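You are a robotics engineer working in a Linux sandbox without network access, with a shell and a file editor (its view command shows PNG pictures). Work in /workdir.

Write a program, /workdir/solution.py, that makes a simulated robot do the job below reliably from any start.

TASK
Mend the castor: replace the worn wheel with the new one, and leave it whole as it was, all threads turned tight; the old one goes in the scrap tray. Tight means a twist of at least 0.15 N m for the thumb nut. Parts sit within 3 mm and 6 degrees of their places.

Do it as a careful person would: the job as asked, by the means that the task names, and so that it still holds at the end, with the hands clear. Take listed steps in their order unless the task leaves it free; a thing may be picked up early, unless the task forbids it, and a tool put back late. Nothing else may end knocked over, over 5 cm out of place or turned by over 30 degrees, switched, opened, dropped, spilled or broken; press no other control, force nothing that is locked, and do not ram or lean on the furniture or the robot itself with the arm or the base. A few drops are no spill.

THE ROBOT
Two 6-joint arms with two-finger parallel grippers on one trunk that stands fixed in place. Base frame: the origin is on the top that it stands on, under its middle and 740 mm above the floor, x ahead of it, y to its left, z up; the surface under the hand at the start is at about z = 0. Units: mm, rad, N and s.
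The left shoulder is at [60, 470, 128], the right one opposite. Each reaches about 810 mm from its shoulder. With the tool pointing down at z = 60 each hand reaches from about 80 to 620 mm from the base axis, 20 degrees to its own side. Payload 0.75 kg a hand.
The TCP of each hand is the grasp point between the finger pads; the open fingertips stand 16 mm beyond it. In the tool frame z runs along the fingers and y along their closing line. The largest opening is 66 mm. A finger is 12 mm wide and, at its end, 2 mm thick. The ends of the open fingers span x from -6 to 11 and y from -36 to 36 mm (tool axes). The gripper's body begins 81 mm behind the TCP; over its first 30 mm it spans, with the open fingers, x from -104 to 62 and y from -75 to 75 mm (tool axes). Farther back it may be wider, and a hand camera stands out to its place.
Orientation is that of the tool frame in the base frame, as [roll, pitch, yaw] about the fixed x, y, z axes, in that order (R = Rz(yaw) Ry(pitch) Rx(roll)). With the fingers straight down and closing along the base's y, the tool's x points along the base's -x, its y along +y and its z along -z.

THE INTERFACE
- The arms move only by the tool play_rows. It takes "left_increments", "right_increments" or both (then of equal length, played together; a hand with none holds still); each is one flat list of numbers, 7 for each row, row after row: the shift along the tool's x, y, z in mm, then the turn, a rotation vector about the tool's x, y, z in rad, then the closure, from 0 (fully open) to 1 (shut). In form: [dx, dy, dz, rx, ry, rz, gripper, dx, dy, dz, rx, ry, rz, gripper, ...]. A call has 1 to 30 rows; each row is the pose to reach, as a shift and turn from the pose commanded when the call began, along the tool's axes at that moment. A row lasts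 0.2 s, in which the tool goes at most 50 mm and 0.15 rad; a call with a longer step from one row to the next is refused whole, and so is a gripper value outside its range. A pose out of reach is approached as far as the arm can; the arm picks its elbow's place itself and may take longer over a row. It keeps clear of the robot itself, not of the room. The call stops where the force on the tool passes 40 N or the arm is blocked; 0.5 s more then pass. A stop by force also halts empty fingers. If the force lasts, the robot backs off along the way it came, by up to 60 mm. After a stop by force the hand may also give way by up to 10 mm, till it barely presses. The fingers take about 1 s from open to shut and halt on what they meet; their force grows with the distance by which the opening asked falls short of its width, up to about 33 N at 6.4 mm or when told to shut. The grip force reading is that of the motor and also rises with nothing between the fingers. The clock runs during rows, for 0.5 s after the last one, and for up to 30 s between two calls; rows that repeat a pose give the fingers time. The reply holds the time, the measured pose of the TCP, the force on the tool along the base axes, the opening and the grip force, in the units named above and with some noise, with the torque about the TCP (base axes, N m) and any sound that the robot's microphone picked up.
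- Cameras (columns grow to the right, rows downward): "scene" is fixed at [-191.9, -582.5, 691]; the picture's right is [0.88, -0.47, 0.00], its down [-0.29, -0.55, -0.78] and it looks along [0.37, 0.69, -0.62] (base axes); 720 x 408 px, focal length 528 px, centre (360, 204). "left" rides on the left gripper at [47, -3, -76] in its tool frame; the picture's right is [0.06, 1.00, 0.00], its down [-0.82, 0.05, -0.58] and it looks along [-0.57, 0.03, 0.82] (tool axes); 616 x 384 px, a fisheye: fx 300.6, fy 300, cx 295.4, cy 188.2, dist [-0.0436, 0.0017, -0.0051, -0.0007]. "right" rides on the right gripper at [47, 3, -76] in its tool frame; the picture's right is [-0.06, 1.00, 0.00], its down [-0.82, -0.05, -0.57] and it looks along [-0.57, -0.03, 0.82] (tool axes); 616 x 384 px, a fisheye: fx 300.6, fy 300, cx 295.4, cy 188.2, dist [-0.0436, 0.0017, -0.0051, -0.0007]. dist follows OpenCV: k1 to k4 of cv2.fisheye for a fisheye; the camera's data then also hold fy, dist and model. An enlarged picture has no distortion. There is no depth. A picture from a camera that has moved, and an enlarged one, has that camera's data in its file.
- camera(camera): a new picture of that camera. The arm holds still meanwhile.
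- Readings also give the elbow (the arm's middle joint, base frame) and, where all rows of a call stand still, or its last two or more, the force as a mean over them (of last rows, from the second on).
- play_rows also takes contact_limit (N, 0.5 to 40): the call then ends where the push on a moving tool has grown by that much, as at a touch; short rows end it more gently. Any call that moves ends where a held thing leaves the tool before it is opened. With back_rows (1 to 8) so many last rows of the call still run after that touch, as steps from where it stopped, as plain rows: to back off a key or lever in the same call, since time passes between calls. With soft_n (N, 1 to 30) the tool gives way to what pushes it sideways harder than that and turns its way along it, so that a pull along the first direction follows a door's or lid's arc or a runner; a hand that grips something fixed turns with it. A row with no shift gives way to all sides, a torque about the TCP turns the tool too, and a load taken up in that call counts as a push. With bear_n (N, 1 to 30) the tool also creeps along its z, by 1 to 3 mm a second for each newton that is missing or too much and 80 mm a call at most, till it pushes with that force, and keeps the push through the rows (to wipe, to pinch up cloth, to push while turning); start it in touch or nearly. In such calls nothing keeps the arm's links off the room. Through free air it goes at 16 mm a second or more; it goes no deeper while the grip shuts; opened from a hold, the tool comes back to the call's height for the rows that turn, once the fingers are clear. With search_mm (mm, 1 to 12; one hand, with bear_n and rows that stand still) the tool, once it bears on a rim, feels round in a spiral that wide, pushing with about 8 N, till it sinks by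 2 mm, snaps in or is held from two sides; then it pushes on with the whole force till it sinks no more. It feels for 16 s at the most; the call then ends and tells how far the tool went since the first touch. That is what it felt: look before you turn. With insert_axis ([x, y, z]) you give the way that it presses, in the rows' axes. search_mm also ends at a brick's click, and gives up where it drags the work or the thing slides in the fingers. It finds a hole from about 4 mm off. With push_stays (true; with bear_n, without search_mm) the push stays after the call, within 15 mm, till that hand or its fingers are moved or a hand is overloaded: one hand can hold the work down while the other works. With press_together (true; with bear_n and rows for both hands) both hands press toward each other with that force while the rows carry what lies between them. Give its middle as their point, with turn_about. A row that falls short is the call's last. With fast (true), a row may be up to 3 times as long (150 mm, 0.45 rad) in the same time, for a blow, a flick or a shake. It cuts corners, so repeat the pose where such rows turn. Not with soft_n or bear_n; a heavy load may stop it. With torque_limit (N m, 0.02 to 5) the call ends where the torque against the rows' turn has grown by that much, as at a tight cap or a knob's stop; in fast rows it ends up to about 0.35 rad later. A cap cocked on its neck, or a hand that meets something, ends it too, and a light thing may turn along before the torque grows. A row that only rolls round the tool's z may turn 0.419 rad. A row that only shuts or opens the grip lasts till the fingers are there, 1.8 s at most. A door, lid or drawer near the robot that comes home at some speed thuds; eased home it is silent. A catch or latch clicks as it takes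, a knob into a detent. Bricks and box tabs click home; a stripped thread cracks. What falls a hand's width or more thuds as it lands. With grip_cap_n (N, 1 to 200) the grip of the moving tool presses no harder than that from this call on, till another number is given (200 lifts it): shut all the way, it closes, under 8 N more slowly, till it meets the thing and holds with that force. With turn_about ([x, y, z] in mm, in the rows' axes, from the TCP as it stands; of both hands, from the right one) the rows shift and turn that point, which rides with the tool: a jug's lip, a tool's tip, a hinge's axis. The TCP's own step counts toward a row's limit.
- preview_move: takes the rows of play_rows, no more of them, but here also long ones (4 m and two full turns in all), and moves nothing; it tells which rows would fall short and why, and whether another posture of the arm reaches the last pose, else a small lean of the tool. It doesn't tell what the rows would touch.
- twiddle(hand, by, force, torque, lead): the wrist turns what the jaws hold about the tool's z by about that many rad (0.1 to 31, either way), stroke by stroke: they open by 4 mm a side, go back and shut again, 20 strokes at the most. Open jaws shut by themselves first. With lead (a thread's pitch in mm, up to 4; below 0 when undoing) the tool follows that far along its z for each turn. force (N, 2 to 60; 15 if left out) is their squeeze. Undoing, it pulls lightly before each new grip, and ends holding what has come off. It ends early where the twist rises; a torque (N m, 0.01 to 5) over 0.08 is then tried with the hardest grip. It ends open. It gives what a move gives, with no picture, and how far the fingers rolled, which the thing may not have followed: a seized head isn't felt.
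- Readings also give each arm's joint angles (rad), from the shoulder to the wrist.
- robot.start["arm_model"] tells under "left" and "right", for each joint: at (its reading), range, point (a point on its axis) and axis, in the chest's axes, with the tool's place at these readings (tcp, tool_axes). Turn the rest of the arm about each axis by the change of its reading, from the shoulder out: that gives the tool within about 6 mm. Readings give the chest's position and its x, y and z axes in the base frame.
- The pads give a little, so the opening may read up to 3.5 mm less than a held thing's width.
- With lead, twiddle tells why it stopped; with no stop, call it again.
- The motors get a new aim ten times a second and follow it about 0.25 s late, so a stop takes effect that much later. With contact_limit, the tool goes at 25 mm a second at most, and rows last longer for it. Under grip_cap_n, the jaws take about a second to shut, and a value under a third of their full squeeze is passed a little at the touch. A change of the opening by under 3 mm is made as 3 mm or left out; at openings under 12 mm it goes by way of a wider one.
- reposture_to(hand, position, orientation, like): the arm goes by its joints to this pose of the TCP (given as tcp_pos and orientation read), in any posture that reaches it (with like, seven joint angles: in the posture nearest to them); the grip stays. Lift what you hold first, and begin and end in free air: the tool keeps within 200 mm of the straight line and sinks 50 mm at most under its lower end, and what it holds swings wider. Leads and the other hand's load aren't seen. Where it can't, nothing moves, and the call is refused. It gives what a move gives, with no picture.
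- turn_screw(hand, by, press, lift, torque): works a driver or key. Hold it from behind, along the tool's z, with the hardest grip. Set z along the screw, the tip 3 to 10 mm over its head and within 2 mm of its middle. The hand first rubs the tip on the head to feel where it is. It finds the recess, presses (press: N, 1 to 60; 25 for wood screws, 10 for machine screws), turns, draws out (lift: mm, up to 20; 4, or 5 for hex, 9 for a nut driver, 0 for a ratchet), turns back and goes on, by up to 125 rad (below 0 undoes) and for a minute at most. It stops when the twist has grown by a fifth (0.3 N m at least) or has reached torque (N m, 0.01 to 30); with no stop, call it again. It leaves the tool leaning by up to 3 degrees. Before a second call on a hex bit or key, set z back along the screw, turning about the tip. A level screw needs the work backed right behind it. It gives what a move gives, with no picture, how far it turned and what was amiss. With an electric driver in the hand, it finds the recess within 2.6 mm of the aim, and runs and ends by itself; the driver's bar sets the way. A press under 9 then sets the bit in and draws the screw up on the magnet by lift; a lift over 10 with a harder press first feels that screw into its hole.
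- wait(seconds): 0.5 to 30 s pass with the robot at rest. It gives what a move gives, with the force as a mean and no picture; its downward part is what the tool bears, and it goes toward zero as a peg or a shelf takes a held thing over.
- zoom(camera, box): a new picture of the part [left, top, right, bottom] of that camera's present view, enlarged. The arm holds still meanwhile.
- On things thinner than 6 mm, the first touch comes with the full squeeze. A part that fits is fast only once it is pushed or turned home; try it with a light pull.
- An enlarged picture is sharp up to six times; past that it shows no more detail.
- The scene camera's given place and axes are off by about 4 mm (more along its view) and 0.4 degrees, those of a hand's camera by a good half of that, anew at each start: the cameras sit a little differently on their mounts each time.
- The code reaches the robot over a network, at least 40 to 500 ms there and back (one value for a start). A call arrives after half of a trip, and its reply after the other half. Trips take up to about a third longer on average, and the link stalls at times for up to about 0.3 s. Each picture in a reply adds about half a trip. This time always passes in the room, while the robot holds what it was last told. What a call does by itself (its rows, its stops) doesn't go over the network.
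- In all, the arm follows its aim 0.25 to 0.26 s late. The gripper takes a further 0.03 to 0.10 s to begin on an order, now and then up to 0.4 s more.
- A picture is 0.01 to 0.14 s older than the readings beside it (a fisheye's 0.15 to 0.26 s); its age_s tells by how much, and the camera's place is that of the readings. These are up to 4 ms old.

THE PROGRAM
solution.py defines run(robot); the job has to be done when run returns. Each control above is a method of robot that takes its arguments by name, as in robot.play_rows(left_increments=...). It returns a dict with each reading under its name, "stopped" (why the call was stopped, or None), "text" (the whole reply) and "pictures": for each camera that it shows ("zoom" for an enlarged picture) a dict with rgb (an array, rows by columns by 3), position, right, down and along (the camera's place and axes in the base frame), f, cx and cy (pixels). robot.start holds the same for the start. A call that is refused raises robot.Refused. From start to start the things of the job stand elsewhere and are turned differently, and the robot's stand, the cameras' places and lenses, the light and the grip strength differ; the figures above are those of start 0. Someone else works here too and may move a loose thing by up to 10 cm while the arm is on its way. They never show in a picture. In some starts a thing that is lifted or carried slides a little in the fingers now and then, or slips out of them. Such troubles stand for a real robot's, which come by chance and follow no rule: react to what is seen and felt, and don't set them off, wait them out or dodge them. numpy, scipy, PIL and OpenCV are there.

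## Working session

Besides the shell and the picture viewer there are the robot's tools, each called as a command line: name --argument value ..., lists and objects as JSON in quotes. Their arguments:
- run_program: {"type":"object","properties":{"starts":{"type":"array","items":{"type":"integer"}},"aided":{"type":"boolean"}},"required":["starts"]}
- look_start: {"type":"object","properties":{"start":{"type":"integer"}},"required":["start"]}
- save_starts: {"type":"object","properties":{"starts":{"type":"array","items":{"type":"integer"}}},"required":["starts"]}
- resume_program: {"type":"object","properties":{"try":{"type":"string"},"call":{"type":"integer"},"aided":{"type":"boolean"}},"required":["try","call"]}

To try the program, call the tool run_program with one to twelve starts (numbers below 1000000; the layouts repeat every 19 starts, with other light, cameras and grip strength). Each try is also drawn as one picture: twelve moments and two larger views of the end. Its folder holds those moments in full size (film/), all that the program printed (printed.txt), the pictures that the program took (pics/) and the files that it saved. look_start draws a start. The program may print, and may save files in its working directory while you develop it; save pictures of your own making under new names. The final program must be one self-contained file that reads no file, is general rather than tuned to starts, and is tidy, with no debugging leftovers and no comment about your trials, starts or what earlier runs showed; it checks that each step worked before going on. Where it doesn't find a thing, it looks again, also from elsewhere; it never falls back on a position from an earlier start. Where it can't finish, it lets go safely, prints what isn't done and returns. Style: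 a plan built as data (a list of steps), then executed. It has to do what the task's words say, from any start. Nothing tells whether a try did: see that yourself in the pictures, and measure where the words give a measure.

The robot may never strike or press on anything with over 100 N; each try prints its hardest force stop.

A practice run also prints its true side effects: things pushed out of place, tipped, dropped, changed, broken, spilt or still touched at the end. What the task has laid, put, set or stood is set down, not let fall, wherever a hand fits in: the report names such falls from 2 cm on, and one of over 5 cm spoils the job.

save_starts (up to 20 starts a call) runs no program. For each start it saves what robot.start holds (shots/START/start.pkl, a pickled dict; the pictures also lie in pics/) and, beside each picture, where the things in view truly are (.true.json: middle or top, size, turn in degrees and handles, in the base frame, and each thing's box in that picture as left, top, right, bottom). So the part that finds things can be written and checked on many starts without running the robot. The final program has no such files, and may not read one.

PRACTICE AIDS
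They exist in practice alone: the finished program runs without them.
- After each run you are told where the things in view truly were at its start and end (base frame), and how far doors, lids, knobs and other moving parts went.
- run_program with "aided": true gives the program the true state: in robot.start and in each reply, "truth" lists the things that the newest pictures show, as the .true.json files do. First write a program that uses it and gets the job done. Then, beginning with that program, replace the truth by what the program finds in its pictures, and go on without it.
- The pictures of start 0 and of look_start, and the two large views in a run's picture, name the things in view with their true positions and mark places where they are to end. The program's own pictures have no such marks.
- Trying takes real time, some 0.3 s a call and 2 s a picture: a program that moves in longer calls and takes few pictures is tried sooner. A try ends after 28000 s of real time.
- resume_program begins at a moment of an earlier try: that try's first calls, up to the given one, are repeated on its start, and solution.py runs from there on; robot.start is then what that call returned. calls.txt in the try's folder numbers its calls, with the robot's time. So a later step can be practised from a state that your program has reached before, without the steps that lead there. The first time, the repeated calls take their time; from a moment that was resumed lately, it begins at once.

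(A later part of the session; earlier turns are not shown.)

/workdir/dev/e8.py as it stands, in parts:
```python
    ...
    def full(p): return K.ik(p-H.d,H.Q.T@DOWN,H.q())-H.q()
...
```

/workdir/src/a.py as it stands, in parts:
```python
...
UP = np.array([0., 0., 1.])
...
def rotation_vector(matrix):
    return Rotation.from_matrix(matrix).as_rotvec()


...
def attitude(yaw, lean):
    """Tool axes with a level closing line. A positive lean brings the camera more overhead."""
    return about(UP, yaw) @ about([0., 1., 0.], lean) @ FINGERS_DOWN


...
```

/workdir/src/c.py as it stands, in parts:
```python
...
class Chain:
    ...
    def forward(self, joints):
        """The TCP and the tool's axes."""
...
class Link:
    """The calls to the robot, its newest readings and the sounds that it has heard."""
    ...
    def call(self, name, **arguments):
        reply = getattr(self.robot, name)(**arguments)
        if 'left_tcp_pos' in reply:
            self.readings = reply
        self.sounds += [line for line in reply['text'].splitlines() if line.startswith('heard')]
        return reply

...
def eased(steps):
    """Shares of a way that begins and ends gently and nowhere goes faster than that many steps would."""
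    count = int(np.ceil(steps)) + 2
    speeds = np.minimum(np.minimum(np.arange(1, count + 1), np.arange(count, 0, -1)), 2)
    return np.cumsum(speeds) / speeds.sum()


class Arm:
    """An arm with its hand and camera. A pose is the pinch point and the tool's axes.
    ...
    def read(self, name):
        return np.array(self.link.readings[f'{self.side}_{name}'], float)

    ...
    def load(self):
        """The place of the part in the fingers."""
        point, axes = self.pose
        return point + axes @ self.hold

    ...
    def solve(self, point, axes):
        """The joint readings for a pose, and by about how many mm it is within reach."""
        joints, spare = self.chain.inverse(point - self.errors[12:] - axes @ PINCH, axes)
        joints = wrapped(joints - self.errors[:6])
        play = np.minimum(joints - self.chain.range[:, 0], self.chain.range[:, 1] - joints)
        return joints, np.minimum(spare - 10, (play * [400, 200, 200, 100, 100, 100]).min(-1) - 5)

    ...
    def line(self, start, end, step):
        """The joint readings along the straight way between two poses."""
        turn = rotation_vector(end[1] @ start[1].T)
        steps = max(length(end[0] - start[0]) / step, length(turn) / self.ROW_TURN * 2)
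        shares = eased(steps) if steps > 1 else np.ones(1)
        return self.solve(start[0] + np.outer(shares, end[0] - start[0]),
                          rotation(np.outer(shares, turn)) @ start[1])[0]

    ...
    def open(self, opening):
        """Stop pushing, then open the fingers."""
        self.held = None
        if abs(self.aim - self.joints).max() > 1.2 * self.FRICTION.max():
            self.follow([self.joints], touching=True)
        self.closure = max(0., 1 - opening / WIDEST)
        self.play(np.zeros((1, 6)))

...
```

```bash
cd /workdir; cat dev/hook.py; cat dev/e18.py; cat dev/t1.py; cat dev/t3.py; cat dev/sheet.py
```

```text
# ---- development hook
import sys as _sys, time as _time, pickle as _pickle
np.set_printoptions(precision=1,suppress=True,linewidth=200)
_L=open('log.txt','w'); _N=[0]; _J=[None]; _T=[None]; _t0=_time.time(); _V=[]
def _say(*a): print(*a,file=_L,flush=True)
def _who():
    f=_sys._getframe(2); n=[]
    while f:
        if f.f_code.co_name not in ('play','follow','attempt','run','<module>','_call','_init') and not f.f_code.co_name.startswith(('_','<')) and f.f_code.co_filename==_who.__code__.co_filename: n.append(f.f_code.co_name)
        f=f.f_back
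    return '.'.join(n[::-1][1:])
_oc=Link.call
def _call(self,name,**k):
    r=_oc(self,name,**k); _N[0]+=1; J=_J[0]
    if r.get('truth'): _T[0]=r['truth']
    if name=='play_rows':
        A=[a for a in J.arms if a.side+'_increments' in k][0]; p,ax=A.pose; o=J.bench.axle(0) if J.bench.jig is not None else 0
        s='%d %.0fs %s %s n%d %s y%.2f t%.1f F%s T%.2f w%.1f'%(_N[0],r['time_s'],A.side[0],_who(),len(k[A.side+'_increments'])//7,p-o,np.arctan2(-ax[0,1],ax[1,1]),np.degrees(np.arccos(min(1,-ax[2,2]))),A.read('wrist_force').round().astype(int),A.wrist_twist,A.opening)
        if A.held: s+=' load%s'%(A.load-o)
        near=[t for t in (_T[0] or []) if 'foot_top_z' in t and 'centre' in t and t['name'] not in('leaflet','scrap tray') and (A.held and t['name'].endswith(A.held.name) or 'nut' in _who() and t['name']=='thumb nut')]
        for t in near: s+=' true[%d %d %d t%d y%d]'%(t['centre'][0]-_C[0],t['centre'][1]-_C[1],t['foot_top_z'][0],t['tilt'],t['yaw'])
        if r['stopped']: s+=' STOP '+r['stopped'][15:90]
        s+=''.join(' |'+l[:130] for l in r['text'].split('\n') if l.startswith('heard') or 'out of reach' in l or 'first touch' in l)
        _say(s)
    else: _say('%d %s %s'%(_N[0],name,_who()))
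    return r
Link.call=_call
_C=np.zeros(2)
_oi=Job.__init__
def _init(self,robot):
    _oi(self,robot); _J[0]=self
    for t in robot.start.get('truth') or []:
        if t['name']=='hub cap' and 'centre' in t: _C[:]=t['centre'][:2]
Job.__init__=_init
def _draw(view,solids,tag):
    im=(np.clip(view.image/1.3,0,1)**.8*255).astype(np.uint8)
    for P in solids: cv2.polylines(im,[cv2.convexHull(np.int32(np.clip(view.project(P),-5000,5000)*16))],True,(255,255,0),1,cv2.LINE_AA,4)
    cv2.putText(im,tag,(4,20),0,.7,(255,0,255),2); cv2.imwrite('o%03d.jpg'%_N[0],im[...,::-1])
_of=fit_part
def fit_part(view,part,place,spread,hinge=(0.,1.,0.),tilt=1e-3):
    f=_of(view,part,place,spread,hinge,tilt); o=_J[0].bench.axle(0); m=UP*part.height/2
    _say('     fit',part.name,'from',place-o,'to',f.values[:3]-o,'tilt %.1f sup %.2f'%(np.degrees(f.values[3]),f.support),[(t['centre'][0]-_C[0],t['centre'][1]-_C[1],t['foot_top_z'][0],t['tilt']) for t in (_T[0] or []) if t['name'].endswith(part.name) and 'foot_top_z' in t and 'centre' in t].__repr__().replace('np.float64','').replace('.0',''))
    _V.append((_N[0],part.name,view.position,view.axes,view.focal,view.centre,np.array(place),spread,np.array(hinge),tilt,f.values,f.support,o,_C.copy(),[t for t in (_T[0] or []) if t['name'].endswith(part.name) and 'centre' in t],cv2.imencode('.png',view.open)[1]))
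    _draw(view,[(part.outline-m)@about(hinge,f.values[3]).T+m+f.values[:3]],'%d %s %.2f'%(_N[0],part.name,f.support))
    return f
_oa=Arm.align
def _align(self,view,camera,jig,search):
    b=self.pose[0]; _oa(self,view,camera,jig,search); _say('     align',self.pose[0]-b,*((np.degrees(self.errors[:9]),self.errors[9:]) if search else ()))
Arm.align=_align
_oat=attempt
def attempt(job,step):
    _say('=====',step.title,'real %.0f s'%(_time.time()-_t0)); ok=_oat(job,step); B=job.bench
    if step.action is Job.survey: _say('jig',B.jig,'tray',B.tray,'leaflet',B.leaflet,'new',B.places.get(NEW_WHEEL))
    _pickle.dump(_V,open('fits.pkl','wb'))
    return ok
_os=Setback.__init__
def _sinit(self,*a): _say('!!!!!',*a); _os(self,*a)
Setback.__init__=_sinit
_or=run
def run(robot):
    _or(robot); print('calls',_N[0],'robot time',_J[0].link.readings['time_s'],'real %.0f'%(_time.time()-_t0))

def run(robot):
    import pickle
    link=Link(robot); rng=np.random.default_rng(1); out={}
    arms=[Arm(link,s) for s in ('left','right')]; cmd={a.side:a.joints for a in arms}
    def go(a,q,n):
        q0=cmd[a.side]; t,R=a.chain.forward(q0); ts,Rs=a.chain.forward(q0+np.outer(np.arange(1,n+1)/n,q-q0))
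        rows=np.c_[(ts-t)@R,rotation_vector(R.T@Rs),np.zeros(n)]
        r=link.call('play_rows',**{a.side+'_increments':rows.ravel().tolist()}); cmd[a.side]=q
        out.setdefault(a.side,[]).append((q,a.joints,n,bool(r['stopped']) or 'out of reach' in r['text']))
    for a in arms:
        go(a,a.solve(np.array([230,380*np.sign(a.chain.shoulder[1]),320.]),attitude(0,0))[0],25)
    for a in arms:
        sg=np.sign(a.chain.shoulder[1]); home=cmd[a.side]
        for p in ([215,40*sg,200.],[200,260*sg,170.]):
            c=a.solve(np.array(p),attitude(0,.15))[0]; go(a,c,20); d=np.zeros(6)
            for i in range(60 if abs(p[1])<100 else 30):
                mag=np.exp(rng.uniform(np.log(.0015),np.log(.05),6)); s=np.where(rng.random(6)<.5,1,-1)*mag
                s=np.where(abs(d+s)>.05,-s,s); d=d+s
                go(a,c+d,int(rng.choice([1,1,4])) if abs(s).max()<.03 else 4)
        go(a,home,20)
    pickle.dump(out,open('data.pkl','wb'))
import sys,json,pickle,time,glob
from PIL import Image
for f in 'abcd': exec(open(f'/workdir/src/{f}.py').read())
np.set_printoptions(precision=2,suppress=True,linewidth=170)
C={0:(190,30),1:(140,30),2:(240,80),3:(240,-20),4:(240,-20),5:(90,80),6:(140,30),7:(140,30),8:(290,-120),9:(140,-20),10:(240,-20),11:(190,-20),12:(290,30),13:(190,80),14:(240,30),15:(240,-20),16:(140,30),17:(290,-70),18:(240,-70)}
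def truth(s):
    T={}
    for f in glob.glob(f'shots/{s}/pics/*.true.json'):
        d=json.load(open(f))
        for t in (d if isinstance(d,list) else d['things']):
            if 'centre' in t: T[t['name']]=t
    return T
def load(f):
    f=f.rsplit('.',1)[0]; d=json.load(open(f+'.json')); d['rgb']=np.array(Image.open(f+'.png').convert('RGB')); return d
def sheet(ims,cols,out,k=1):
    H=max(i.shape[0] for i in ims);W=max(i.shape[1] for i in ims)
    S=np.zeros((H*((len(ims)+cols-1)//cols),W*cols,3),np.uint8)
    for n,i in enumerate(ims): S[H*(n//cols):H*(n//cols)+i.shape[0],W*(n%cols):W*(n%cols)+i.shape[1]]=i
    Image.fromarray(cv2.resize(S,None,fx=k,fy=k,interpolation=cv2.INTER_AREA)).save(out)
def shown(v,solids=(),mask=None):
    im=(np.clip(v.image/1.3,0,1)**.8*255).astype(np.uint8)
    cs,_=cv2.findContours(v.open,cv2.RETR_LIST,cv2.CHAIN_APPROX_SIMPLE); cv2.drawContours(im,cs,-1,(0,160,255),1)
    if mask is not None:
        cs,_=cv2.findContours(np.uint8(mask>.5),cv2.RETR_LIST,cv2.CHAIN_APPROX_SIMPLE); cv2.drawContours(im,cs,-1,(255,0,255),1)
    for P in solids: cv2.polylines(im,[cv2.convexHull(np.int32(v.project(P)*16))],True,(255,255,0),1,cv2.LINE_AA,4)
    return im
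if __name__=='__main__':
  for s in range(19):
    st=pickle.load(open(f'shots/{s}/start.pkl','rb')); v=View(st['pictures']['scene']); T=truth(s); c=np.array([*C[s],0.]); t=time.time()
    j,sc=best_stand([v],JIG_PATTERN,[*WORK_AREA[0],-np.pi],[*WORK_AREA[1],np.pi]); f=fit_stand(v,JIG_SOLIDS,j,10); o=f.values-c
    tr,sc2=best_stand([v],TRAY_PATTERN,[*WORK_AREA[0],-np.pi/2],[*WORK_AREA[1],np.pi/2]); g=fit_stand(v,TRAY_SOLIDS,tr,15)
    lf,sc3=best_stand([v],LEAFLET_PATTERN,[*WORK_AREA[0],-.7],[*WORK_AREA[1]+[150,0],.7])
    L=T.get('leaflet',{'centre':[375,-41],'yaw':-81}); a=np.radians(L['yaw']+90); l0=np.array([L['centre'][0]-96.5*np.cos(a),L['centre'][1]-96.5*np.sin(a),a])
    W=sightings(v,NEW_WHEEL,[(0,lambda p:leaflet_distance(np.linspace(v.position,p,60),lf).min()>0)])
    print(s,'jig',j-c,'%.2f'%sc,o,'%.2f'%f.support,'| tray',tr-c-o+[0,240,0],'%.2f'%sc2,g.values-c-o+[0,240,0],'%.2f'%g.support,'| leaf',lf-l0-o,'%.2f'%sc3,'| wheel',[((w.values[:2]-T['new wheel']['centre'][:2]-o[:2]).round(),round(w.support,2)) for w in W],'%.1fs'%(time.time()-t))
  for h in ('left','right'):
    K=Chain(st['arm_model'][h],np.array(st['chest position'])); q=np.random.default_rng(0).uniform([-1,-.5,.3,-1,.5,-3],[1.3,1,2,1,2,3],(200,6)); q2,_=K.inverse(*K.forward(q)); print(abs(q2-q).max(0)*1000)
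    print(K.inverse(np.array(st[h+'_tcp_pos']),Rotation.from_euler('xyz',st[h+'_orientation']).as_matrix()),st[h+'_joint angles'])
import sys; sys.path.insert(0,'dev')
from t1 import *
from scipy.optimize import least_squares
class R: pass
V=[]
for ri,run in enumerate(('021_start1','021_start5')):
    model,c,data=pickle.load(open(f'runs/{run}/data.pkl','rb'))
    for h in ('left','right'):
        D=[d for d in data if d[0]==h]; r=R(); r.start=dict(D[0][1],arm_model=model); r.start['chest position']=[0,0,128.]
        L=Link(r); A=Arm(L,h); jig=np.array([c[0],c[1],0.])
        for rep in range(2):
          for n,(_,rd,pic) in enumerate(D):
            L.readings=rd; r.zoom=lambda **k:dict(text='',pictures={'zoom':pic})
            v=A.look(jig=jig,search=n==0 and rep==0)
            if rep: V.append((ri*2+(h=='right'),v,jig))
def prof(x): return np.concatenate([ring(r,z) for r,z in ((x[0],0),(x[1],x[2]),(x[3],x[4]),(x[5],25))])
x=np.r_[19.6,19.6,20,18.5,23,15,np.zeros(8)]; x0=x.copy()
for it in range(5):
    M=[]
    for k,v,jig in V:
        px=v.project(prof(x)+at_height(jig[:2]+x[6+2*k:][:2],75)); a,b,s,n=outline_of(px); ok,e=edges_near(v,s,n,edge_of(GREEN),8 if it<2 else 4); M.append((a[ok],b[ok],e[ok]))
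    def res(x):
        out=[(x-x0)[:6]*.3]
        for (k,v,jig),(a,b,e) in zip(V,M):
            px=v.project(prof(x)+at_height(jig[:2]+x[6+2*k:][:2],75)); sd=px[b]-px[a]; t=e-px[a]; out.append((sd[:,0]*t[:,1]-sd[:,1]*t[:,0])/length(sd))
        return np.concatenate(out)
    r=least_squares(res,x,loss='soft_l1'); x=r.x
print(x,np.median(abs(r.fun)))
import sys,glob,numpy as np
from PIL import Image, ImageDraw
# usage: sheet.py out cols gamma files...
out,cols,gam=sys.argv[1],int(sys.argv[2]),float(sys.argv[3])
fs=sys.argv[4:]
ims=[Image.open(f).convert('RGB') for f in fs]
W=max(i.width for i in ims);H=max(i.height for i in ims)
rows=(len(ims)+cols-1)//cols
S=Image.new('RGB',(W*cols,H*rows))
for k,i in enumerate(ims):
    a=(255*(np.array(i)/255.)**gam).astype('uint8'); i=Image.fromarray(a)
    ImageDraw.Draw(i).text((4,2),fs[k].split('/')[-1],fill=(255,255,0))
    S.paste(i,(W*(k%cols),H*(k//cols)))
S.save(out)
```

```bash
cd /workdir; cat > dev/f1.py <<'E'
import pickle,numpy as np,cv2
np.set_printoptions(precision=1,suppress=True,linewidth=170)
W=260;H=200
S=np.full((H*8,W*6,3),255,np.uint8)
r=0
for s in (3,1,12,15):
    D=pickle.load(open(f'runs/023_start{s}/data.pkl','rb'))
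    for side in D:
        qc=np.array([d[0] for d in D[side]]); qm=np.array([d[1] for d in D[side]]); st=[d[3] for d in D[side]]
        e=(qc-qm)*1000; dq=np.diff(qc,axis=0)*1000; dm=np.diff(qm,axis=0)*1000
        print(s,side,sum(st),'mean',e[2:62].mean(0),'sd',e[2:62].std(0),'| mean',e[63:93].mean(0))
        for j in range(6):
            o=np.array([W*j+W//2,H*r+H//2])
            cv2.line(S,(W*j,o[1]),(W*j+W,o[1]),(200,200,200)); cv2.line(S,(o[0],H*r),(o[0],H*r+H),(200,200,200))
            for t in (-20,-10,10,20): cv2.line(S,(W*j,o[1]-t*4),(W*j+W,o[1]-t*4),(235,235,235))
            for i in range(2,93):
                if i==62: continue
                # x: the error if the joint had stood still
                x=(qc[i,j]-qm[i-1,j])*1000; y=e[i,j]
                cv2.circle(S,(int(o[0]+np.clip(x,-60,60)*2),int(o[1]-np.clip(y,-24,24)*4)),2,(255,0,0) if i<62 else (0,0,255),-1)
        r+=1
cv2.imwrite('v/f1.png',S)
E
python3 dev/f1.py
```

```text
3 left 0 mean [-2.7 -2.1 -6.7  7.1  3.4 -1.6] sd [ 2.7 10.8  6.9  2.8  5.   2.8] | mean [-0.1  7.7 -8.1  0.2  8.4  3. ]
3 right 0 mean [-0.9 -9.5  4.3  5.8 -3.4 -1.6] sd [ 2.9 10.2  6.1  3.2  4.2  3.5] | mean [ 1.3  0.8 -1.6 -0.1 -0.1  2.2]
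1 left 0 mean [-2.2 -8.3  0.1  7.7  0.  -2.6] sd [ 2.4 11.5  6.5  2.6  3.6  3.6] | mean [-0.   4.1 -4.3  1.1  6.   0.9]
1 right 0 mean [-1.7 -5.1  0.2  6.  -0.5 -2.7] sd [ 2.5 10.2  5.6  3.5  3.6  3.4] | mean [ 0.5  5.8 -5.6 -0.6  3.3  0.7]
12 left 0 mean [-0.7 -9.7  1.5  5.5 -1.8 -2.2] sd [ 2.7 11.6  5.6  2.9  4.   3.3] | mean [-0.   1.2 -1.9  0.4  3.3 -0.7]
12 right 0 mean [-1.9 -4.7  0.3  6.3 -0.6 -3.4] sd [ 2.3 10.4  6.6  3.1  4.2  2.5] | mean [ 0.5  5.5 -4.8 -0.6  3.2 -0.6]
15 left 0 mean [-0.4 -5.7 -0.7  4.7 -1.1 -0.4] sd [ 2.9 11.4  5.8  4.1  3.7  3. ] | mean [ 2.3  3.7 -2.4 -1.3  2.6  4.4]
15 right 0 mean [-1.  -9.8  3.8  5.8 -2.9 -3.1] sd [ 2.6 10.   6.9  3.2  4.1  3.4] | mean [-0.4  2.1 -2.9  0.7  0.6 -0.4]
```

View /workdir/v/f1.png

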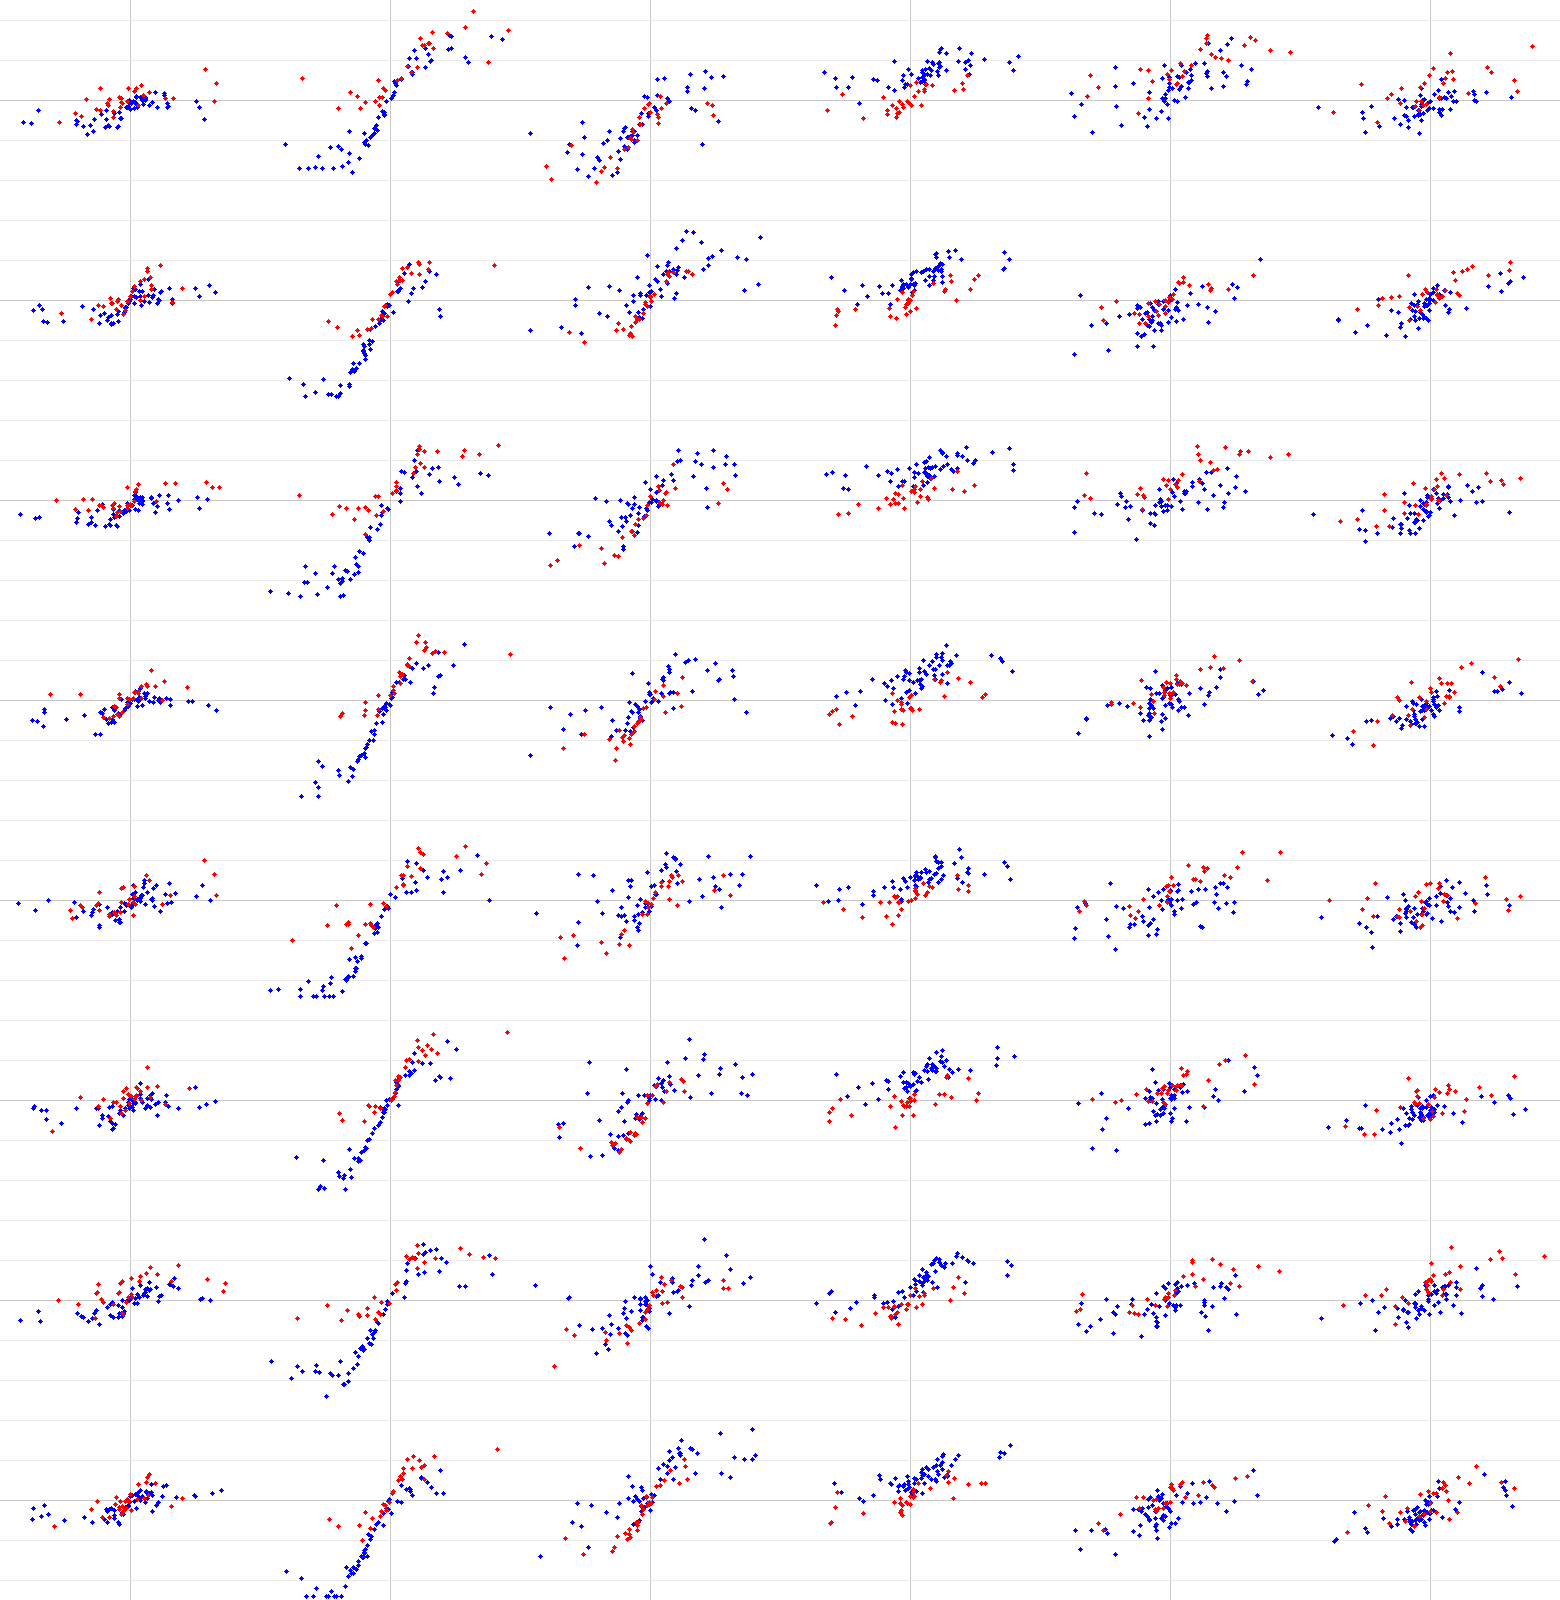

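```bash
cd /workdir; cat > dev/f2.py <<'E'
import pickle,numpy as np
np.set_printoptions(precision=1,suppress=True,linewidth=200,formatter={'float':lambda x:'%6.1f'%x})
D=pickle.load(open('runs/023_start1/data.pkl','rb'))['right']
qc=np.array([d[0] for d in D])*1000; qm=np.array([d[1] for d in D])*1000
for i in range(2,42): print(D[i][2],'dc',qc[i]-qc[i-1],'dm',qm[i]-qm[i-1],'e',qc[i]-qm[i])
E
python3 dev/f2.py; sed -n 1,6p runs/023_start1/calls.txt | cut -c1-300
```

```text
4 dc [  16.5  -18.1  -50.0   -3.3  -12.5   -2.2] dm [  14.6    1.8  -55.1    0.3  -12.6   -1.4] e [   0.3   -1.4  -13.9    5.2    3.0   -1.7]
4 dc [ -42.9   38.5   25.6    6.8   22.0    3.4] dm [ -39.4   23.3   13.7    5.9   17.4    1.6] e [  -3.2   13.8   -2.0    6.2    7.6    0.1]
4 dc [   8.2    3.0   -3.8  -33.3   39.3   -2.6] dm [   2.2    8.9   -2.8  -25.8   44.5    0.2] e [   2.8    7.9   -3.0   -1.4    2.4   -2.7]
4 dc [  12.5   -3.1   24.2   -7.7  -33.6  -15.5] dm [  15.8    0.4   19.0  -13.9  -29.9  -14.0] e [  -0.5    4.4    2.2    4.8   -1.3   -4.1]
4 dc [  -1.9    8.8   39.9   -3.1   -2.4    6.3] dm [  -0.3    4.0   42.0   -2.5   -7.5    3.3] e [  -2.1    9.2    0.1    4.3    3.7   -1.1]
4 dc [   5.7   13.2    1.6   41.8  -14.2   -8.2] dm [   3.5   19.3    1.2   36.4   -9.6   -3.2] e [   0.2    3.1    0.4    9.7   -0.8   -6.2]
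4 dc [  -1.6   -1.7    9.1   11.2  -12.6   32.4] dm [  -0.3    0.8    1.2   11.7   -8.3   19.2] e [  -1.1    0.6    8.3    9.2   -5.1    7.0]
4 dc [  -1.8  -36.4  -13.0   -3.0   -5.1  -11.4] dm [  -0.3  -14.1   -0.2    2.8   -6.1   -4.5] e [  -2.6  -21.8   -4.5    3.5   -4.1    0.1]
4 dc [   2.5    2.2  -29.9   12.6   46.0   -6.9] dm [  -0.0   -2.7  -25.8    9.6   37.4   -0.8] e [  -0.0  -16.9   -8.6    6.5    4.5   -6.0]
4 dc [  20.1   41.1   -3.4   -8.1   20.9    3.0] dm [  20.0   12.3   -4.3   -8.5   19.8   -1.1] e [   0.1   11.8   -7.7    6.8    5.7   -1.8]
1 dc [ -14.0   -4.6   -3.3   -3.0   -7.9    5.0] dm [ -10.7    1.0   -5.2   -1.1   -0.7    0.9] e [  -3.3    6.2   -5.8    4.9   -1.5    2.2]
4 dc [ -11.6   -9.8   -1.6  -41.4   -2.5  -10.4] dm [ -11.8    2.0   -6.2  -37.5    1.3   -7.3] e [  -3.1   -5.6   -1.2    0.9   -5.3   -1.0]
1 dc [  15.5  -30.0    1.9   -9.2   -1.6   -2.6] dm [  11.9  -20.1    1.3  -11.3   -8.5   -1.9] e [   0.6  -15.5   -0.6    3.0    1.6   -1.6]
4 dc [  -8.4   17.6  -31.4    2.2    7.8   -2.0] dm [  -5.3    0.6  -29.4    1.4   13.3   -0.9] e [  -2.5    1.6   -2.7    3.8   -3.9   -2.7]
4 dc [   6.7    1.6    3.8    5.7    1.6    2.5] dm [   4.4   -1.1    1.6    0.8   -4.7    1.5] e [  -0.2    4.3   -0.4    8.7    2.4   -1.7]
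1 dc [   5.2   20.8   23.2   -1.6   -2.6   -2.1] dm [   4.8   19.1   12.7    0.1    0.6    0.9] e [   0.1    6.0   10.1    7.0   -0.8   -4.8]
4 dc [ -49.0  -14.2   -5.9   -4.4    1.7   41.1] dm [ -43.8    1.8    4.6    1.1   -2.3   33.5] e [  -5.1  -10.0   -0.4    1.5    3.2    2.7]
4 dc [  34.3    7.2   -6.7   -2.6   -2.1   -5.2] dm [  29.5   -0.9   -5.9   -0.2    2.9    4.2] e [  -0.3   -1.9   -1.2   -0.8   -1.9   -6.7]
4 dc [  31.7  -14.5   -9.4   -5.3   -8.5    4.6] dm [  31.7   -1.0   -6.2  -11.8   -6.9   -0.7] e [  -0.3  -15.4   -4.4    5.8   -3.5   -1.4]
1 dc [   1.5    3.2    4.1   10.4   -5.9  -15.1] dm [   1.0   -0.1   -1.6    6.2   -5.1  -11.1] e [   0.2  -12.1    1.4   10.0   -4.3   -5.4]
4 dc [ -32.2   -3.0   46.8  -10.4   -2.9   -2.1] dm [ -27.0   -1.0   51.3   -5.2  -14.4   -3.9] e [  -5.0  -14.1   -3.0    4.8    7.2   -3.6]
4 dc [  -2.7  -19.7   -1.5   15.2    2.7    2.6] dm [  -2.1  -17.3   -0.3   11.4    8.2    0.8] e [  -5.5  -16.5   -4.2    8.5    1.6   -1.8]
4 dc [  -3.4   -1.8  -45.4    3.4    5.8   -3.6] dm [  -4.1   -0.9  -47.6    4.2    9.4    1.3] e [  -4.9  -17.5   -2.0    7.7   -1.9   -6.6]
1 dc [  11.3  -27.0    2.0    5.5    6.2    9.1] dm [   7.9  -20.0   -1.4    1.9    4.2    6.6] e [  -1.4  -24.4    1.4   11.3    0.1   -4.2]
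1 dc [   5.9  -11.4   -2.0    7.5  -10.5  -10.9] dm [   3.9  -10.9   -4.8   10.1   -1.3  -10.4] e [   0.6  -25.0    4.2    8.7   -9.1   -4.6]
4 dc [   3.6   22.4   -6.6   42.4  -32.6   -5.3] dm [   4.5   -1.0   -2.1   44.1  -37.1   -4.4] e [  -0.4   -1.6   -0.3    7.0   -4.7   -5.5]
4 dc [  18.7   -1.9   12.3   -7.3   -4.9   45.1] dm [  18.1   -1.3   10.1   -7.0   -9.9   35.2] e [   0.3   -2.2    1.9    6.7    0.2    4.4]
4 dc [   3.6   -9.7   31.1   -1.9   15.1   -2.5] dm [   5.4   -0.1   23.7   -3.1   12.5    5.6] e [  -1.6  -11.9    9.2    7.9    2.9   -3.7]
4 dc [ -13.4    2.5   25.0    3.3   -8.0   -3.5] dm [  -6.3   -1.6   29.2    1.5   -6.6   -1.3] e [  -8.6   -7.8    5.0    9.7    1.5   -5.9]
4 dc [   4.5   14.5    4.8  -12.2   -5.4  -32.8] dm [  -4.1    1.6    2.3   -8.3   -0.2  -27.6] e [   0.0    5.1    7.5    5.8   -3.7  -11.1]
4 dc [ -42.6    6.1  -26.9   -6.2   -5.5    2.4] dm [ -40.3    3.4  -10.3   -2.8   -7.9   -8.3] e [  -2.3    7.8   -9.2    2.4   -1.3   -0.4]
1 dc [ -10.4   23.9    2.9  -26.9  -10.6    2.2] dm [ -10.2   23.1   -4.6  -26.6  -14.9    2.2] e [  -2.5    8.6   -1.7    2.1    3.0   -0.4]
4 dc [ -20.4  -16.1   -7.2  -14.5   41.1  -28.7] dm [ -18.9    1.2   -5.8  -12.4   42.7  -24.1] e [  -4.0   -8.7   -3.1   -0.1    1.4   -5.0]
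4 dc [  12.6   32.8    9.2   12.9   18.4   -2.0] dm [   7.0   18.1    1.1    7.7   18.0   -2.2] e [   1.7    5.9    5.0    5.0    1.8   -4.9]
1 dc [ -11.2   -7.4    1.5   -9.3    2.3   -1.5] dm [  -3.9   -0.6    1.7   -4.6    6.8   -0.7] e [  -5.6   -1.0    4.9    0.3   -2.6   -5.6]
4 dc [  13.4  -11.7  -48.3  -12.9    2.7   39.5] dm [   7.4    0.7  -36.1  -16.7   -1.1   31.8] e [   0.4  -13.4   -7.4    4.1    1.2    2.0]
4 dc [   7.1  -12.2   36.2    4.3   -5.0  -15.8] dm [   5.8   -8.0   21.5    2.1   -4.2   -7.4] e [   1.7  -17.7    7.3    6.3    0.4   -6.4]
1 dc [   6.8    3.4   -1.6   12.4    3.3   -1.5] dm [   7.0   -0.3    4.0   14.6   -0.4   -3.8] e [   1.5  -14.0    1.7    4.1    4.1   -4.1]
4 dc [  -2.6   11.7   39.5   36.4  -29.5   -4.0] dm [  -0.4   -0.4   33.8   29.3  -24.6   -5.6] e [  -0.7   -1.8    7.4   11.2   -0.9   -2.6]
4 dc [ -16.7   -1.5  -47.0    4.4   20.2  -38.7] dm [  -8.9    0.2  -36.0    4.9   18.2  -31.5] e [  -8.6   -3.5   -3.6   10.7    1.1   -9.7]
1 5.7 s play_rows
2 11.4 s play_rows
3 16.1 s play_rows
4 17.7 s play_rows
5 19.3 s play_rows
6 20.8 s play_rows
```

```bash
cd /workdir; cat > dev/e19.py <<'E'

def run(robot):
    import pickle
    link=Link(robot); rng=np.random.default_rng(1); out=[]
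    arms=[Arm(link,s) for s in ('left','right')]; cmd={a.side:a.joints for a in arms}
    def rec(a,tag): out.append((tag,cmd[a.side].copy(),a.joints,a.read('joint angles'),a.read('tcp_pos'),a.read('orientation'),a.chain.forward(cmd[a.side])[0]))
    def path(a,qs,tag):
        t,R=a.chain.forward(cmd[a.side]); ts,Rs=a.chain.forward(np.array(qs))
        rows=np.c_[(ts-t)@R,rotation_vector(R.T@Rs),np.zeros(len(qs))]
        link.call('play_rows',**{a.side+'_increments':rows.ravel().tolist()}); cmd[a.side]=np.array(qs[-1]); rec(a,tag)
    def go(a,q,n,tag='go'):
        q0=cmd[a.side]; path(a,q0+np.outer(eased(n) if n>1 else [1],q-q0),tag)
    for a in arms: rec(a,'start')
    a=arms[0]; go(a,a.solve(np.array([230,380,320.]),attitude(0,0))[0],22)
    a=arms[1]; P=np.array([215,-40,200.]); c=a.solve(P,attitude(0,0))[0]; go(a,c,15)
    for i in range(4): link.call('wait',seconds=.5); rec(a,'wait')
    up=a.solve(P+25*UP,attitude(0,0))[0]
    for i in range(5):
        go(a,up,3,'up'); go(a,c,4,'down'); link.call('wait',seconds=.5); rec(a,'wait')
    for i in range(2): path(a,[c],'still')
    for sg,n in ((1,20),(-1,40),(1,20)):
        for i in range(n): go(a,cmd[a.side]+sg*.002,1,'stair')
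    F=np.array([4,14,9,4,4,4])*1e-3
    for name,amps in (('d1',[1.8,-1.6,1.4,-1.2,1,-.8,.6,-.4,0]),('d2',[1.5,1.5,-1.3,-1.3,1.1,1.1,-.9,-.9,.7,.7,0])):
        for i in range(10):
            q=c+rng.uniform(-.02,.02,6); go(a,q,2,'pre'); path(a,q+np.outer(amps,F),name)
    pickle.dump(out,open('data.pkl','wb'))
E
cat src/a.py src/b.py src/c.py dev/e19.py > solution.py
```

```text
(no output)
```

run_program --starts '[3,12]'

```text
start 3: the program ran to its end; ended at 199 s after 143 calls; force stops 0; side effects: none; picture: runs/024_start3/film.png
truly, at the start (base frame, mm): new wheel middle [212.0, 132.0, 11.0], turned -49.0 degrees; hub cap middle [240.0, -20.0, 87.0], turned -90.0 degrees; worn wheel middle [240.0, -20.0, 63.0], turned -90.0 degrees; scrap tray top [240.0, -260.0, 4.0], turned -90.0 degrees; leaflet middle [497.0, 86.0, 133.0], turned -77.0 degrees; scrap tray middle [240.0, -260.0, 20.0], turned -90.0 degrees
truly, at the end (base frame, mm): new wheel middle [212.0, 132.0, 11.0], turned -49.0 degrees; hub cap middle [240.0, -20.0, 87.0], turned -90.0 degrees; worn wheel middle [240.0, -20.0, 63.0], turned -90.0 degrees; scrap tray top [240.0, -260.0, 4.0], turned -90.0 degrees; scrap tray middle [240.0, -260.0, 20.0], turned -90.0 degrees; leaflet middle [497.0, 86.0, 133.0], turned -77.0 degrees

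start 12: the program ran to its end; ended at 201 s after 143 calls; force stops 0; side effects: none; picture: runs/024_start12/film.png
truly, at the start (base frame, mm): new wheel middle [325.0, 258.0, 11.0], turned 136.0 degrees; hub cap middle [290.0, 30.0, 87.0], turned -90.0 degrees; worn wheel middle [290.0, 30.0, 63.0], turned -90.0 degrees; scrap tray top [290.0, -210.0, 4.0], turned -90.0 degrees; leaflet middle [519.0, 115.0, 133.0], turned -86.0 degrees; scrap tray middle [290.0, -210.0, 20.0], turned -90.0 degrees
truly, at the end (base frame, mm): new wheel middle [325.0, 258.0, 11.0], turned 136.0 degrees; hub cap middle [290.0, 30.0, 87.0], turned -90.0 degrees; worn wheel middle [290.0, 30.0, 63.0], turned -90.0 degrees; scrap tray top [290.0, -210.0, 4.0], turned -90.0 degrees; scrap tray middle [290.0, -210.0, 20.0], turned -90.0 degrees; leaflet middle [519.0, 115.0, 133.0], turned -86.0 degrees
```

```bash
cd /workdir; cat > dev/f3.py <<'E'
import pickle,numpy as np,cv2,sys
np.set_printoptions(precision=1,suppress=True,linewidth=220,formatter={'float':lambda x:'%6.1f'%x})
D=pickle.load(open('runs/024_start3/data.pkl','rb'))
J=[0,1,3,4,5,6]
for d in D:
    if d[0] not in('stair','pre'): print('%-5s'%d[0],'e',(d[1]-d[2])*1000,'eJ',(d[1]-d[3][J])*1000,'tcp',d[6]-d[4])
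W=260;H=300
S=np.full((H*2,W*6,3),255,np.uint8)
for r,s in enumerate((3,12)):
    D=[d for d in pickle.load(open(f'runs/024_start{s}/data.pkl','rb')) if d[0]=='stair']
    for j in range(6):
        o=np.array([W*j+W//2,H*r+H//2])
        for t in (-20,-10,0,10,20): cv2.line(S,(W*j,o[1]-t*6),(W*j+W,o[1]-t*6),(225,225,225))
        for col,f in (((255,0,0),lambda d:d[2][j]),((0,0,255),lambda d:d[3][J][j])):
            P=np.array([[o[0]+(d[1][j]-D[-1][1][j])*3000,o[1]-(d[1][j]-f(d))*6000] for d in D]); cv2.polylines(S,[np.int32(P)],False,col,1,cv2.LINE_AA)
cv2.imwrite('v/f1.png',S)
E
python3 dev/f3.py
```

```text
start e [   0.0    0.0    0.0    0.0    0.0    0.0] eJ [   0.2    2.2   -4.4    0.9    3.6    1.1] tcp [  -0.0   -0.0   -0.0]
start e [   0.0    0.0    0.0    0.0    0.0    0.0] eJ [   0.7    1.3    0.4   -1.0    0.7    1.3] tcp [   0.0   -0.0   -0.0]
go    e [  12.9    9.2   -7.8   -6.7    5.2    8.9] eJ [  13.6    8.6   -8.5   -6.7    5.3    8.0] tcp [   0.8   -1.8    0.4]
go    e [  -0.8    0.5    3.2    1.8  -14.3    3.0] eJ [  -0.1    0.6    3.3    2.8  -15.2    2.0] tcp [   0.8    2.2   -1.2]
wait  e [  -0.7   -1.1    4.4    1.7  -13.9    1.1] eJ [  -0.1   -1.4    5.3    2.8  -14.2    2.0] tcp [   0.6    1.8   -0.8]
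wait  e [  -0.4   -2.1    5.6    1.8  -14.1    1.3] eJ [  -0.1   -1.4    5.3    2.8  -14.2    2.0] tcp [   0.4    1.6   -0.7]
wait  e [  -1.4   -2.4    6.2    3.6  -13.8    2.5] eJ [  -0.1   -1.4    5.3    2.8  -14.2    2.0] tcp [   0.4    1.4   -0.8]
wait  e [  -1.4   -2.7    6.8    3.6  -14.0    2.4] eJ [  -0.1   -1.4    6.3    2.8  -14.2    2.0] tcp [   0.4    1.3   -0.8]
up    e [  -1.3   -1.1    4.4    3.8   -7.9    0.9] eJ [  -0.1   -0.5    2.1    2.8   -6.9    2.1] tcp [   0.1    0.8   -0.8]
down  e [  -1.0  -12.0   15.6    2.9  -11.8    0.8] eJ [  -0.1  -12.4   15.3    2.8  -12.2    2.0] tcp [  -0.6   -1.3    0.8]
wait  e [  -1.1  -11.4   14.5    2.9  -11.1    0.7] eJ [  -0.1  -12.4   15.3    2.8  -12.2    2.0] tcp [  -0.5   -1.2    0.9]
up    e [  -2.0   -2.0    3.8    3.8   -6.3    0.2] eJ [  -0.1   -1.5    4.1    2.8   -5.9    2.1] tcp [   0.3    0.4   -0.2]
down  e [  -1.1  -11.9   10.1    2.1   -9.8    0.7] eJ [  -0.1  -13.4   12.3    2.8  -12.2    2.0] tcp [  -0.2   -0.8    2.4]
wait  e [  -1.1  -11.8    9.8    2.1   -9.5    0.7] eJ [  -0.1  -12.4   10.3    3.8  -10.2    2.0] tcp [  -0.2   -0.8    2.5]
up    e [  -1.8   -1.1    1.6    3.8   -5.1    0.4] eJ [  -0.1   -1.5    2.1    3.8   -5.9    2.1] tcp [   0.3    0.6   -0.0]
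down  e [  -1.0  -13.5   11.3    3.5  -13.1    0.9] eJ [  -0.1  -12.4   10.3    3.8  -12.2    2.0] tcp [  -0.4   -0.4    2.8]
wait  e [  -0.6  -12.9   10.0    2.8  -10.6    1.2] eJ [  -0.1  -12.4   10.3    3.8  -10.2    2.0] tcp [  -0.5   -0.6    2.9]
up    e [  -1.9   -0.6   -3.1    4.2   -1.8    0.3] eJ [  -0.1   -1.5   -0.9    3.8   -3.9    2.1] tcp [   0.3    0.7    1.2]
down  e [  -1.8  -13.3   15.1    4.3  -13.6    0.1] eJ [  -0.1  -12.4   13.3    3.8  -12.2    2.0] tcp [  -0.4   -1.0    1.6]
wait  e [  -1.8  -13.3   14.7    4.3  -13.2    0.1] eJ [  -0.1  -12.4   13.3    3.8  -12.2    2.0] tcp [  -0.4   -1.0    1.7]
up    e [  -1.2   -0.6    2.9    3.5   -6.0    1.0] eJ [  -0.1   -1.5    4.1    3.8   -6.9    2.1] tcp [   0.1    0.7   -0.6]
down  e [  -1.8  -12.5   14.1    4.3  -13.4    0.1] eJ [  -0.1  -12.4   13.3    3.8  -14.2    2.0] tcp [  -0.3   -0.8    1.5]
wait  e [  -1.8  -12.1   13.1    4.3  -12.9    0.1] eJ [  -0.1  -12.4   13.3    3.8  -14.2    2.0] tcp [  -0.3   -0.7    1.6]
still e [  -1.7  -11.7   12.1    4.3  -12.3    0.2] eJ [  -0.1  -12.4   13.3    3.8  -14.2    2.0] tcp [  -0.3   -0.6    1.7]
still e [  -1.7  -11.7   12.1    4.3  -12.3    0.2] eJ [  -0.1  -12.4   13.3    3.8  -12.2    2.0] tcp [  -0.3   -0.6    1.7]
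d1    e [   0.2   -7.6    6.9    7.3   -3.0   -0.4] eJ [   1.4   -8.4    8.0    6.8   -3.7    1.0] tcp [  -1.8   -0.6    1.5]
d1    e [  -2.1  -18.1    0.1    6.8    2.1   -3.7] eJ [  -1.0  -17.0    0.3    5.9    3.0   -3.4] tcp [  -0.9   -1.7    8.2]
d1    e [  -1.7  -12.4    5.2    6.6   -6.7   -5.9] eJ [  -1.9  -12.8    4.4    8.0   -5.8   -4.8] tcp [  -0.7   -0.3    4.2]
d1    e [  -3.1  -12.4   -0.4    6.1   -2.9   -0.7] eJ [  -1.9  -10.9   -2.7    6.0   -1.7    0.3] tcp [   0.1   -0.4    5.7]
d1    e [  -1.6   -9.7   -1.9    7.8   -0.1   -1.1] eJ [  -1.6  -10.4   -2.1    7.9   -0.7   -2.2] tcp [  -0.8   -0.1    5.0]
d1    e [  -2.1  -12.7   -0.5    8.4    2.6    1.2] eJ [  -1.4  -13.7    1.2    8.9    3.4    1.7] tcp [  -1.2   -1.2    5.9]
d1    e [  -1.8   -8.5    6.9    6.3   -3.6    2.7] eJ [  -1.5   -7.2    6.6    6.3   -4.5    2.1] tcp [  -0.8   -1.0    1.8]
d1    e [  -1.8  -17.3   -0.2    6.6   -1.9   -1.6] eJ [  -0.4  -16.0   -2.1    6.2   -0.7   -1.8] tcp [  -0.8   -0.7    7.9]
d1    e [  -0.3  -10.4    4.9    9.0   -4.0   -0.8] eJ [  -1.2  -11.6    6.6    9.3   -6.5    0.1] tcp [  -1.8   -0.2    3.4]
d1    e [  -2.3  -11.9    0.6    7.4   -0.6   -0.0] eJ [  -2.4  -11.1   -0.5    8.3   -0.1   -1.1] tcp [  -0.7   -0.8    5.2]
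d2    e [  -4.1  -12.8   12.6    4.5   -8.9   -2.5] eJ [  -2.1  -12.1   12.1    4.6   -8.7   -1.7] tcp [   0.4   -1.8    2.0]
d2    e [  -1.4   -9.6   -0.4    5.2   -2.3   -3.9] eJ [  -1.5   -9.8   -0.5    5.4   -3.1   -3.7] tcp [  -0.4   -0.0    4.5]
d2    e [  -1.2  -11.2   -1.1    2.9   -1.0   -0.6] eJ [  -0.3   -9.5   -2.1    2.8   -0.2   -0.2] tcp [  -0.1   -0.5    5.4]
d2    e [  -2.7   -8.4    1.6    4.4   -4.9    0.2] eJ [  -3.0   -8.9    2.7    4.7   -6.4    0.5] tcp [   0.4   -0.0    3.3]
d2    e [  -1.2  -18.6   16.0    4.6   -9.3    0.1] eJ [  -0.8  -16.9   14.3    4.4   -8.1   -0.3] tcp [  -1.2   -2.3    3.7]
d2    e [  -3.3   -7.4   -0.4    3.2   -5.6   -3.8] eJ [  -3.4   -7.2   -0.9    4.1   -5.7   -4.1] tcp [   1.1    0.2    3.5]
d2    e [  -0.4  -15.1    7.5    2.7   -8.8    3.7] eJ [  -0.8  -14.0    5.5    2.8   -8.0    3.3] tcp [  -0.6   -0.6    4.7]
d2    e [  -1.0   -3.7   -4.3    2.0   -3.3    0.3] eJ [  -1.4   -5.1   -3.3    1.5   -3.4   -0.1] tcp [   0.5    1.1    2.9]
d2    e [  -2.0  -10.9    5.0    5.7  -10.0   -0.9] eJ [  -1.2  -11.6    5.6    6.8   -9.8    0.6] tcp [  -0.1    0.2    3.5]
d2    e [  -4.0  -10.6    3.2    5.5   -3.3   -1.4] eJ [  -3.2   -9.2    1.3    6.7   -1.6    0.3] tcp [   0.4   -1.0    3.9]
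```

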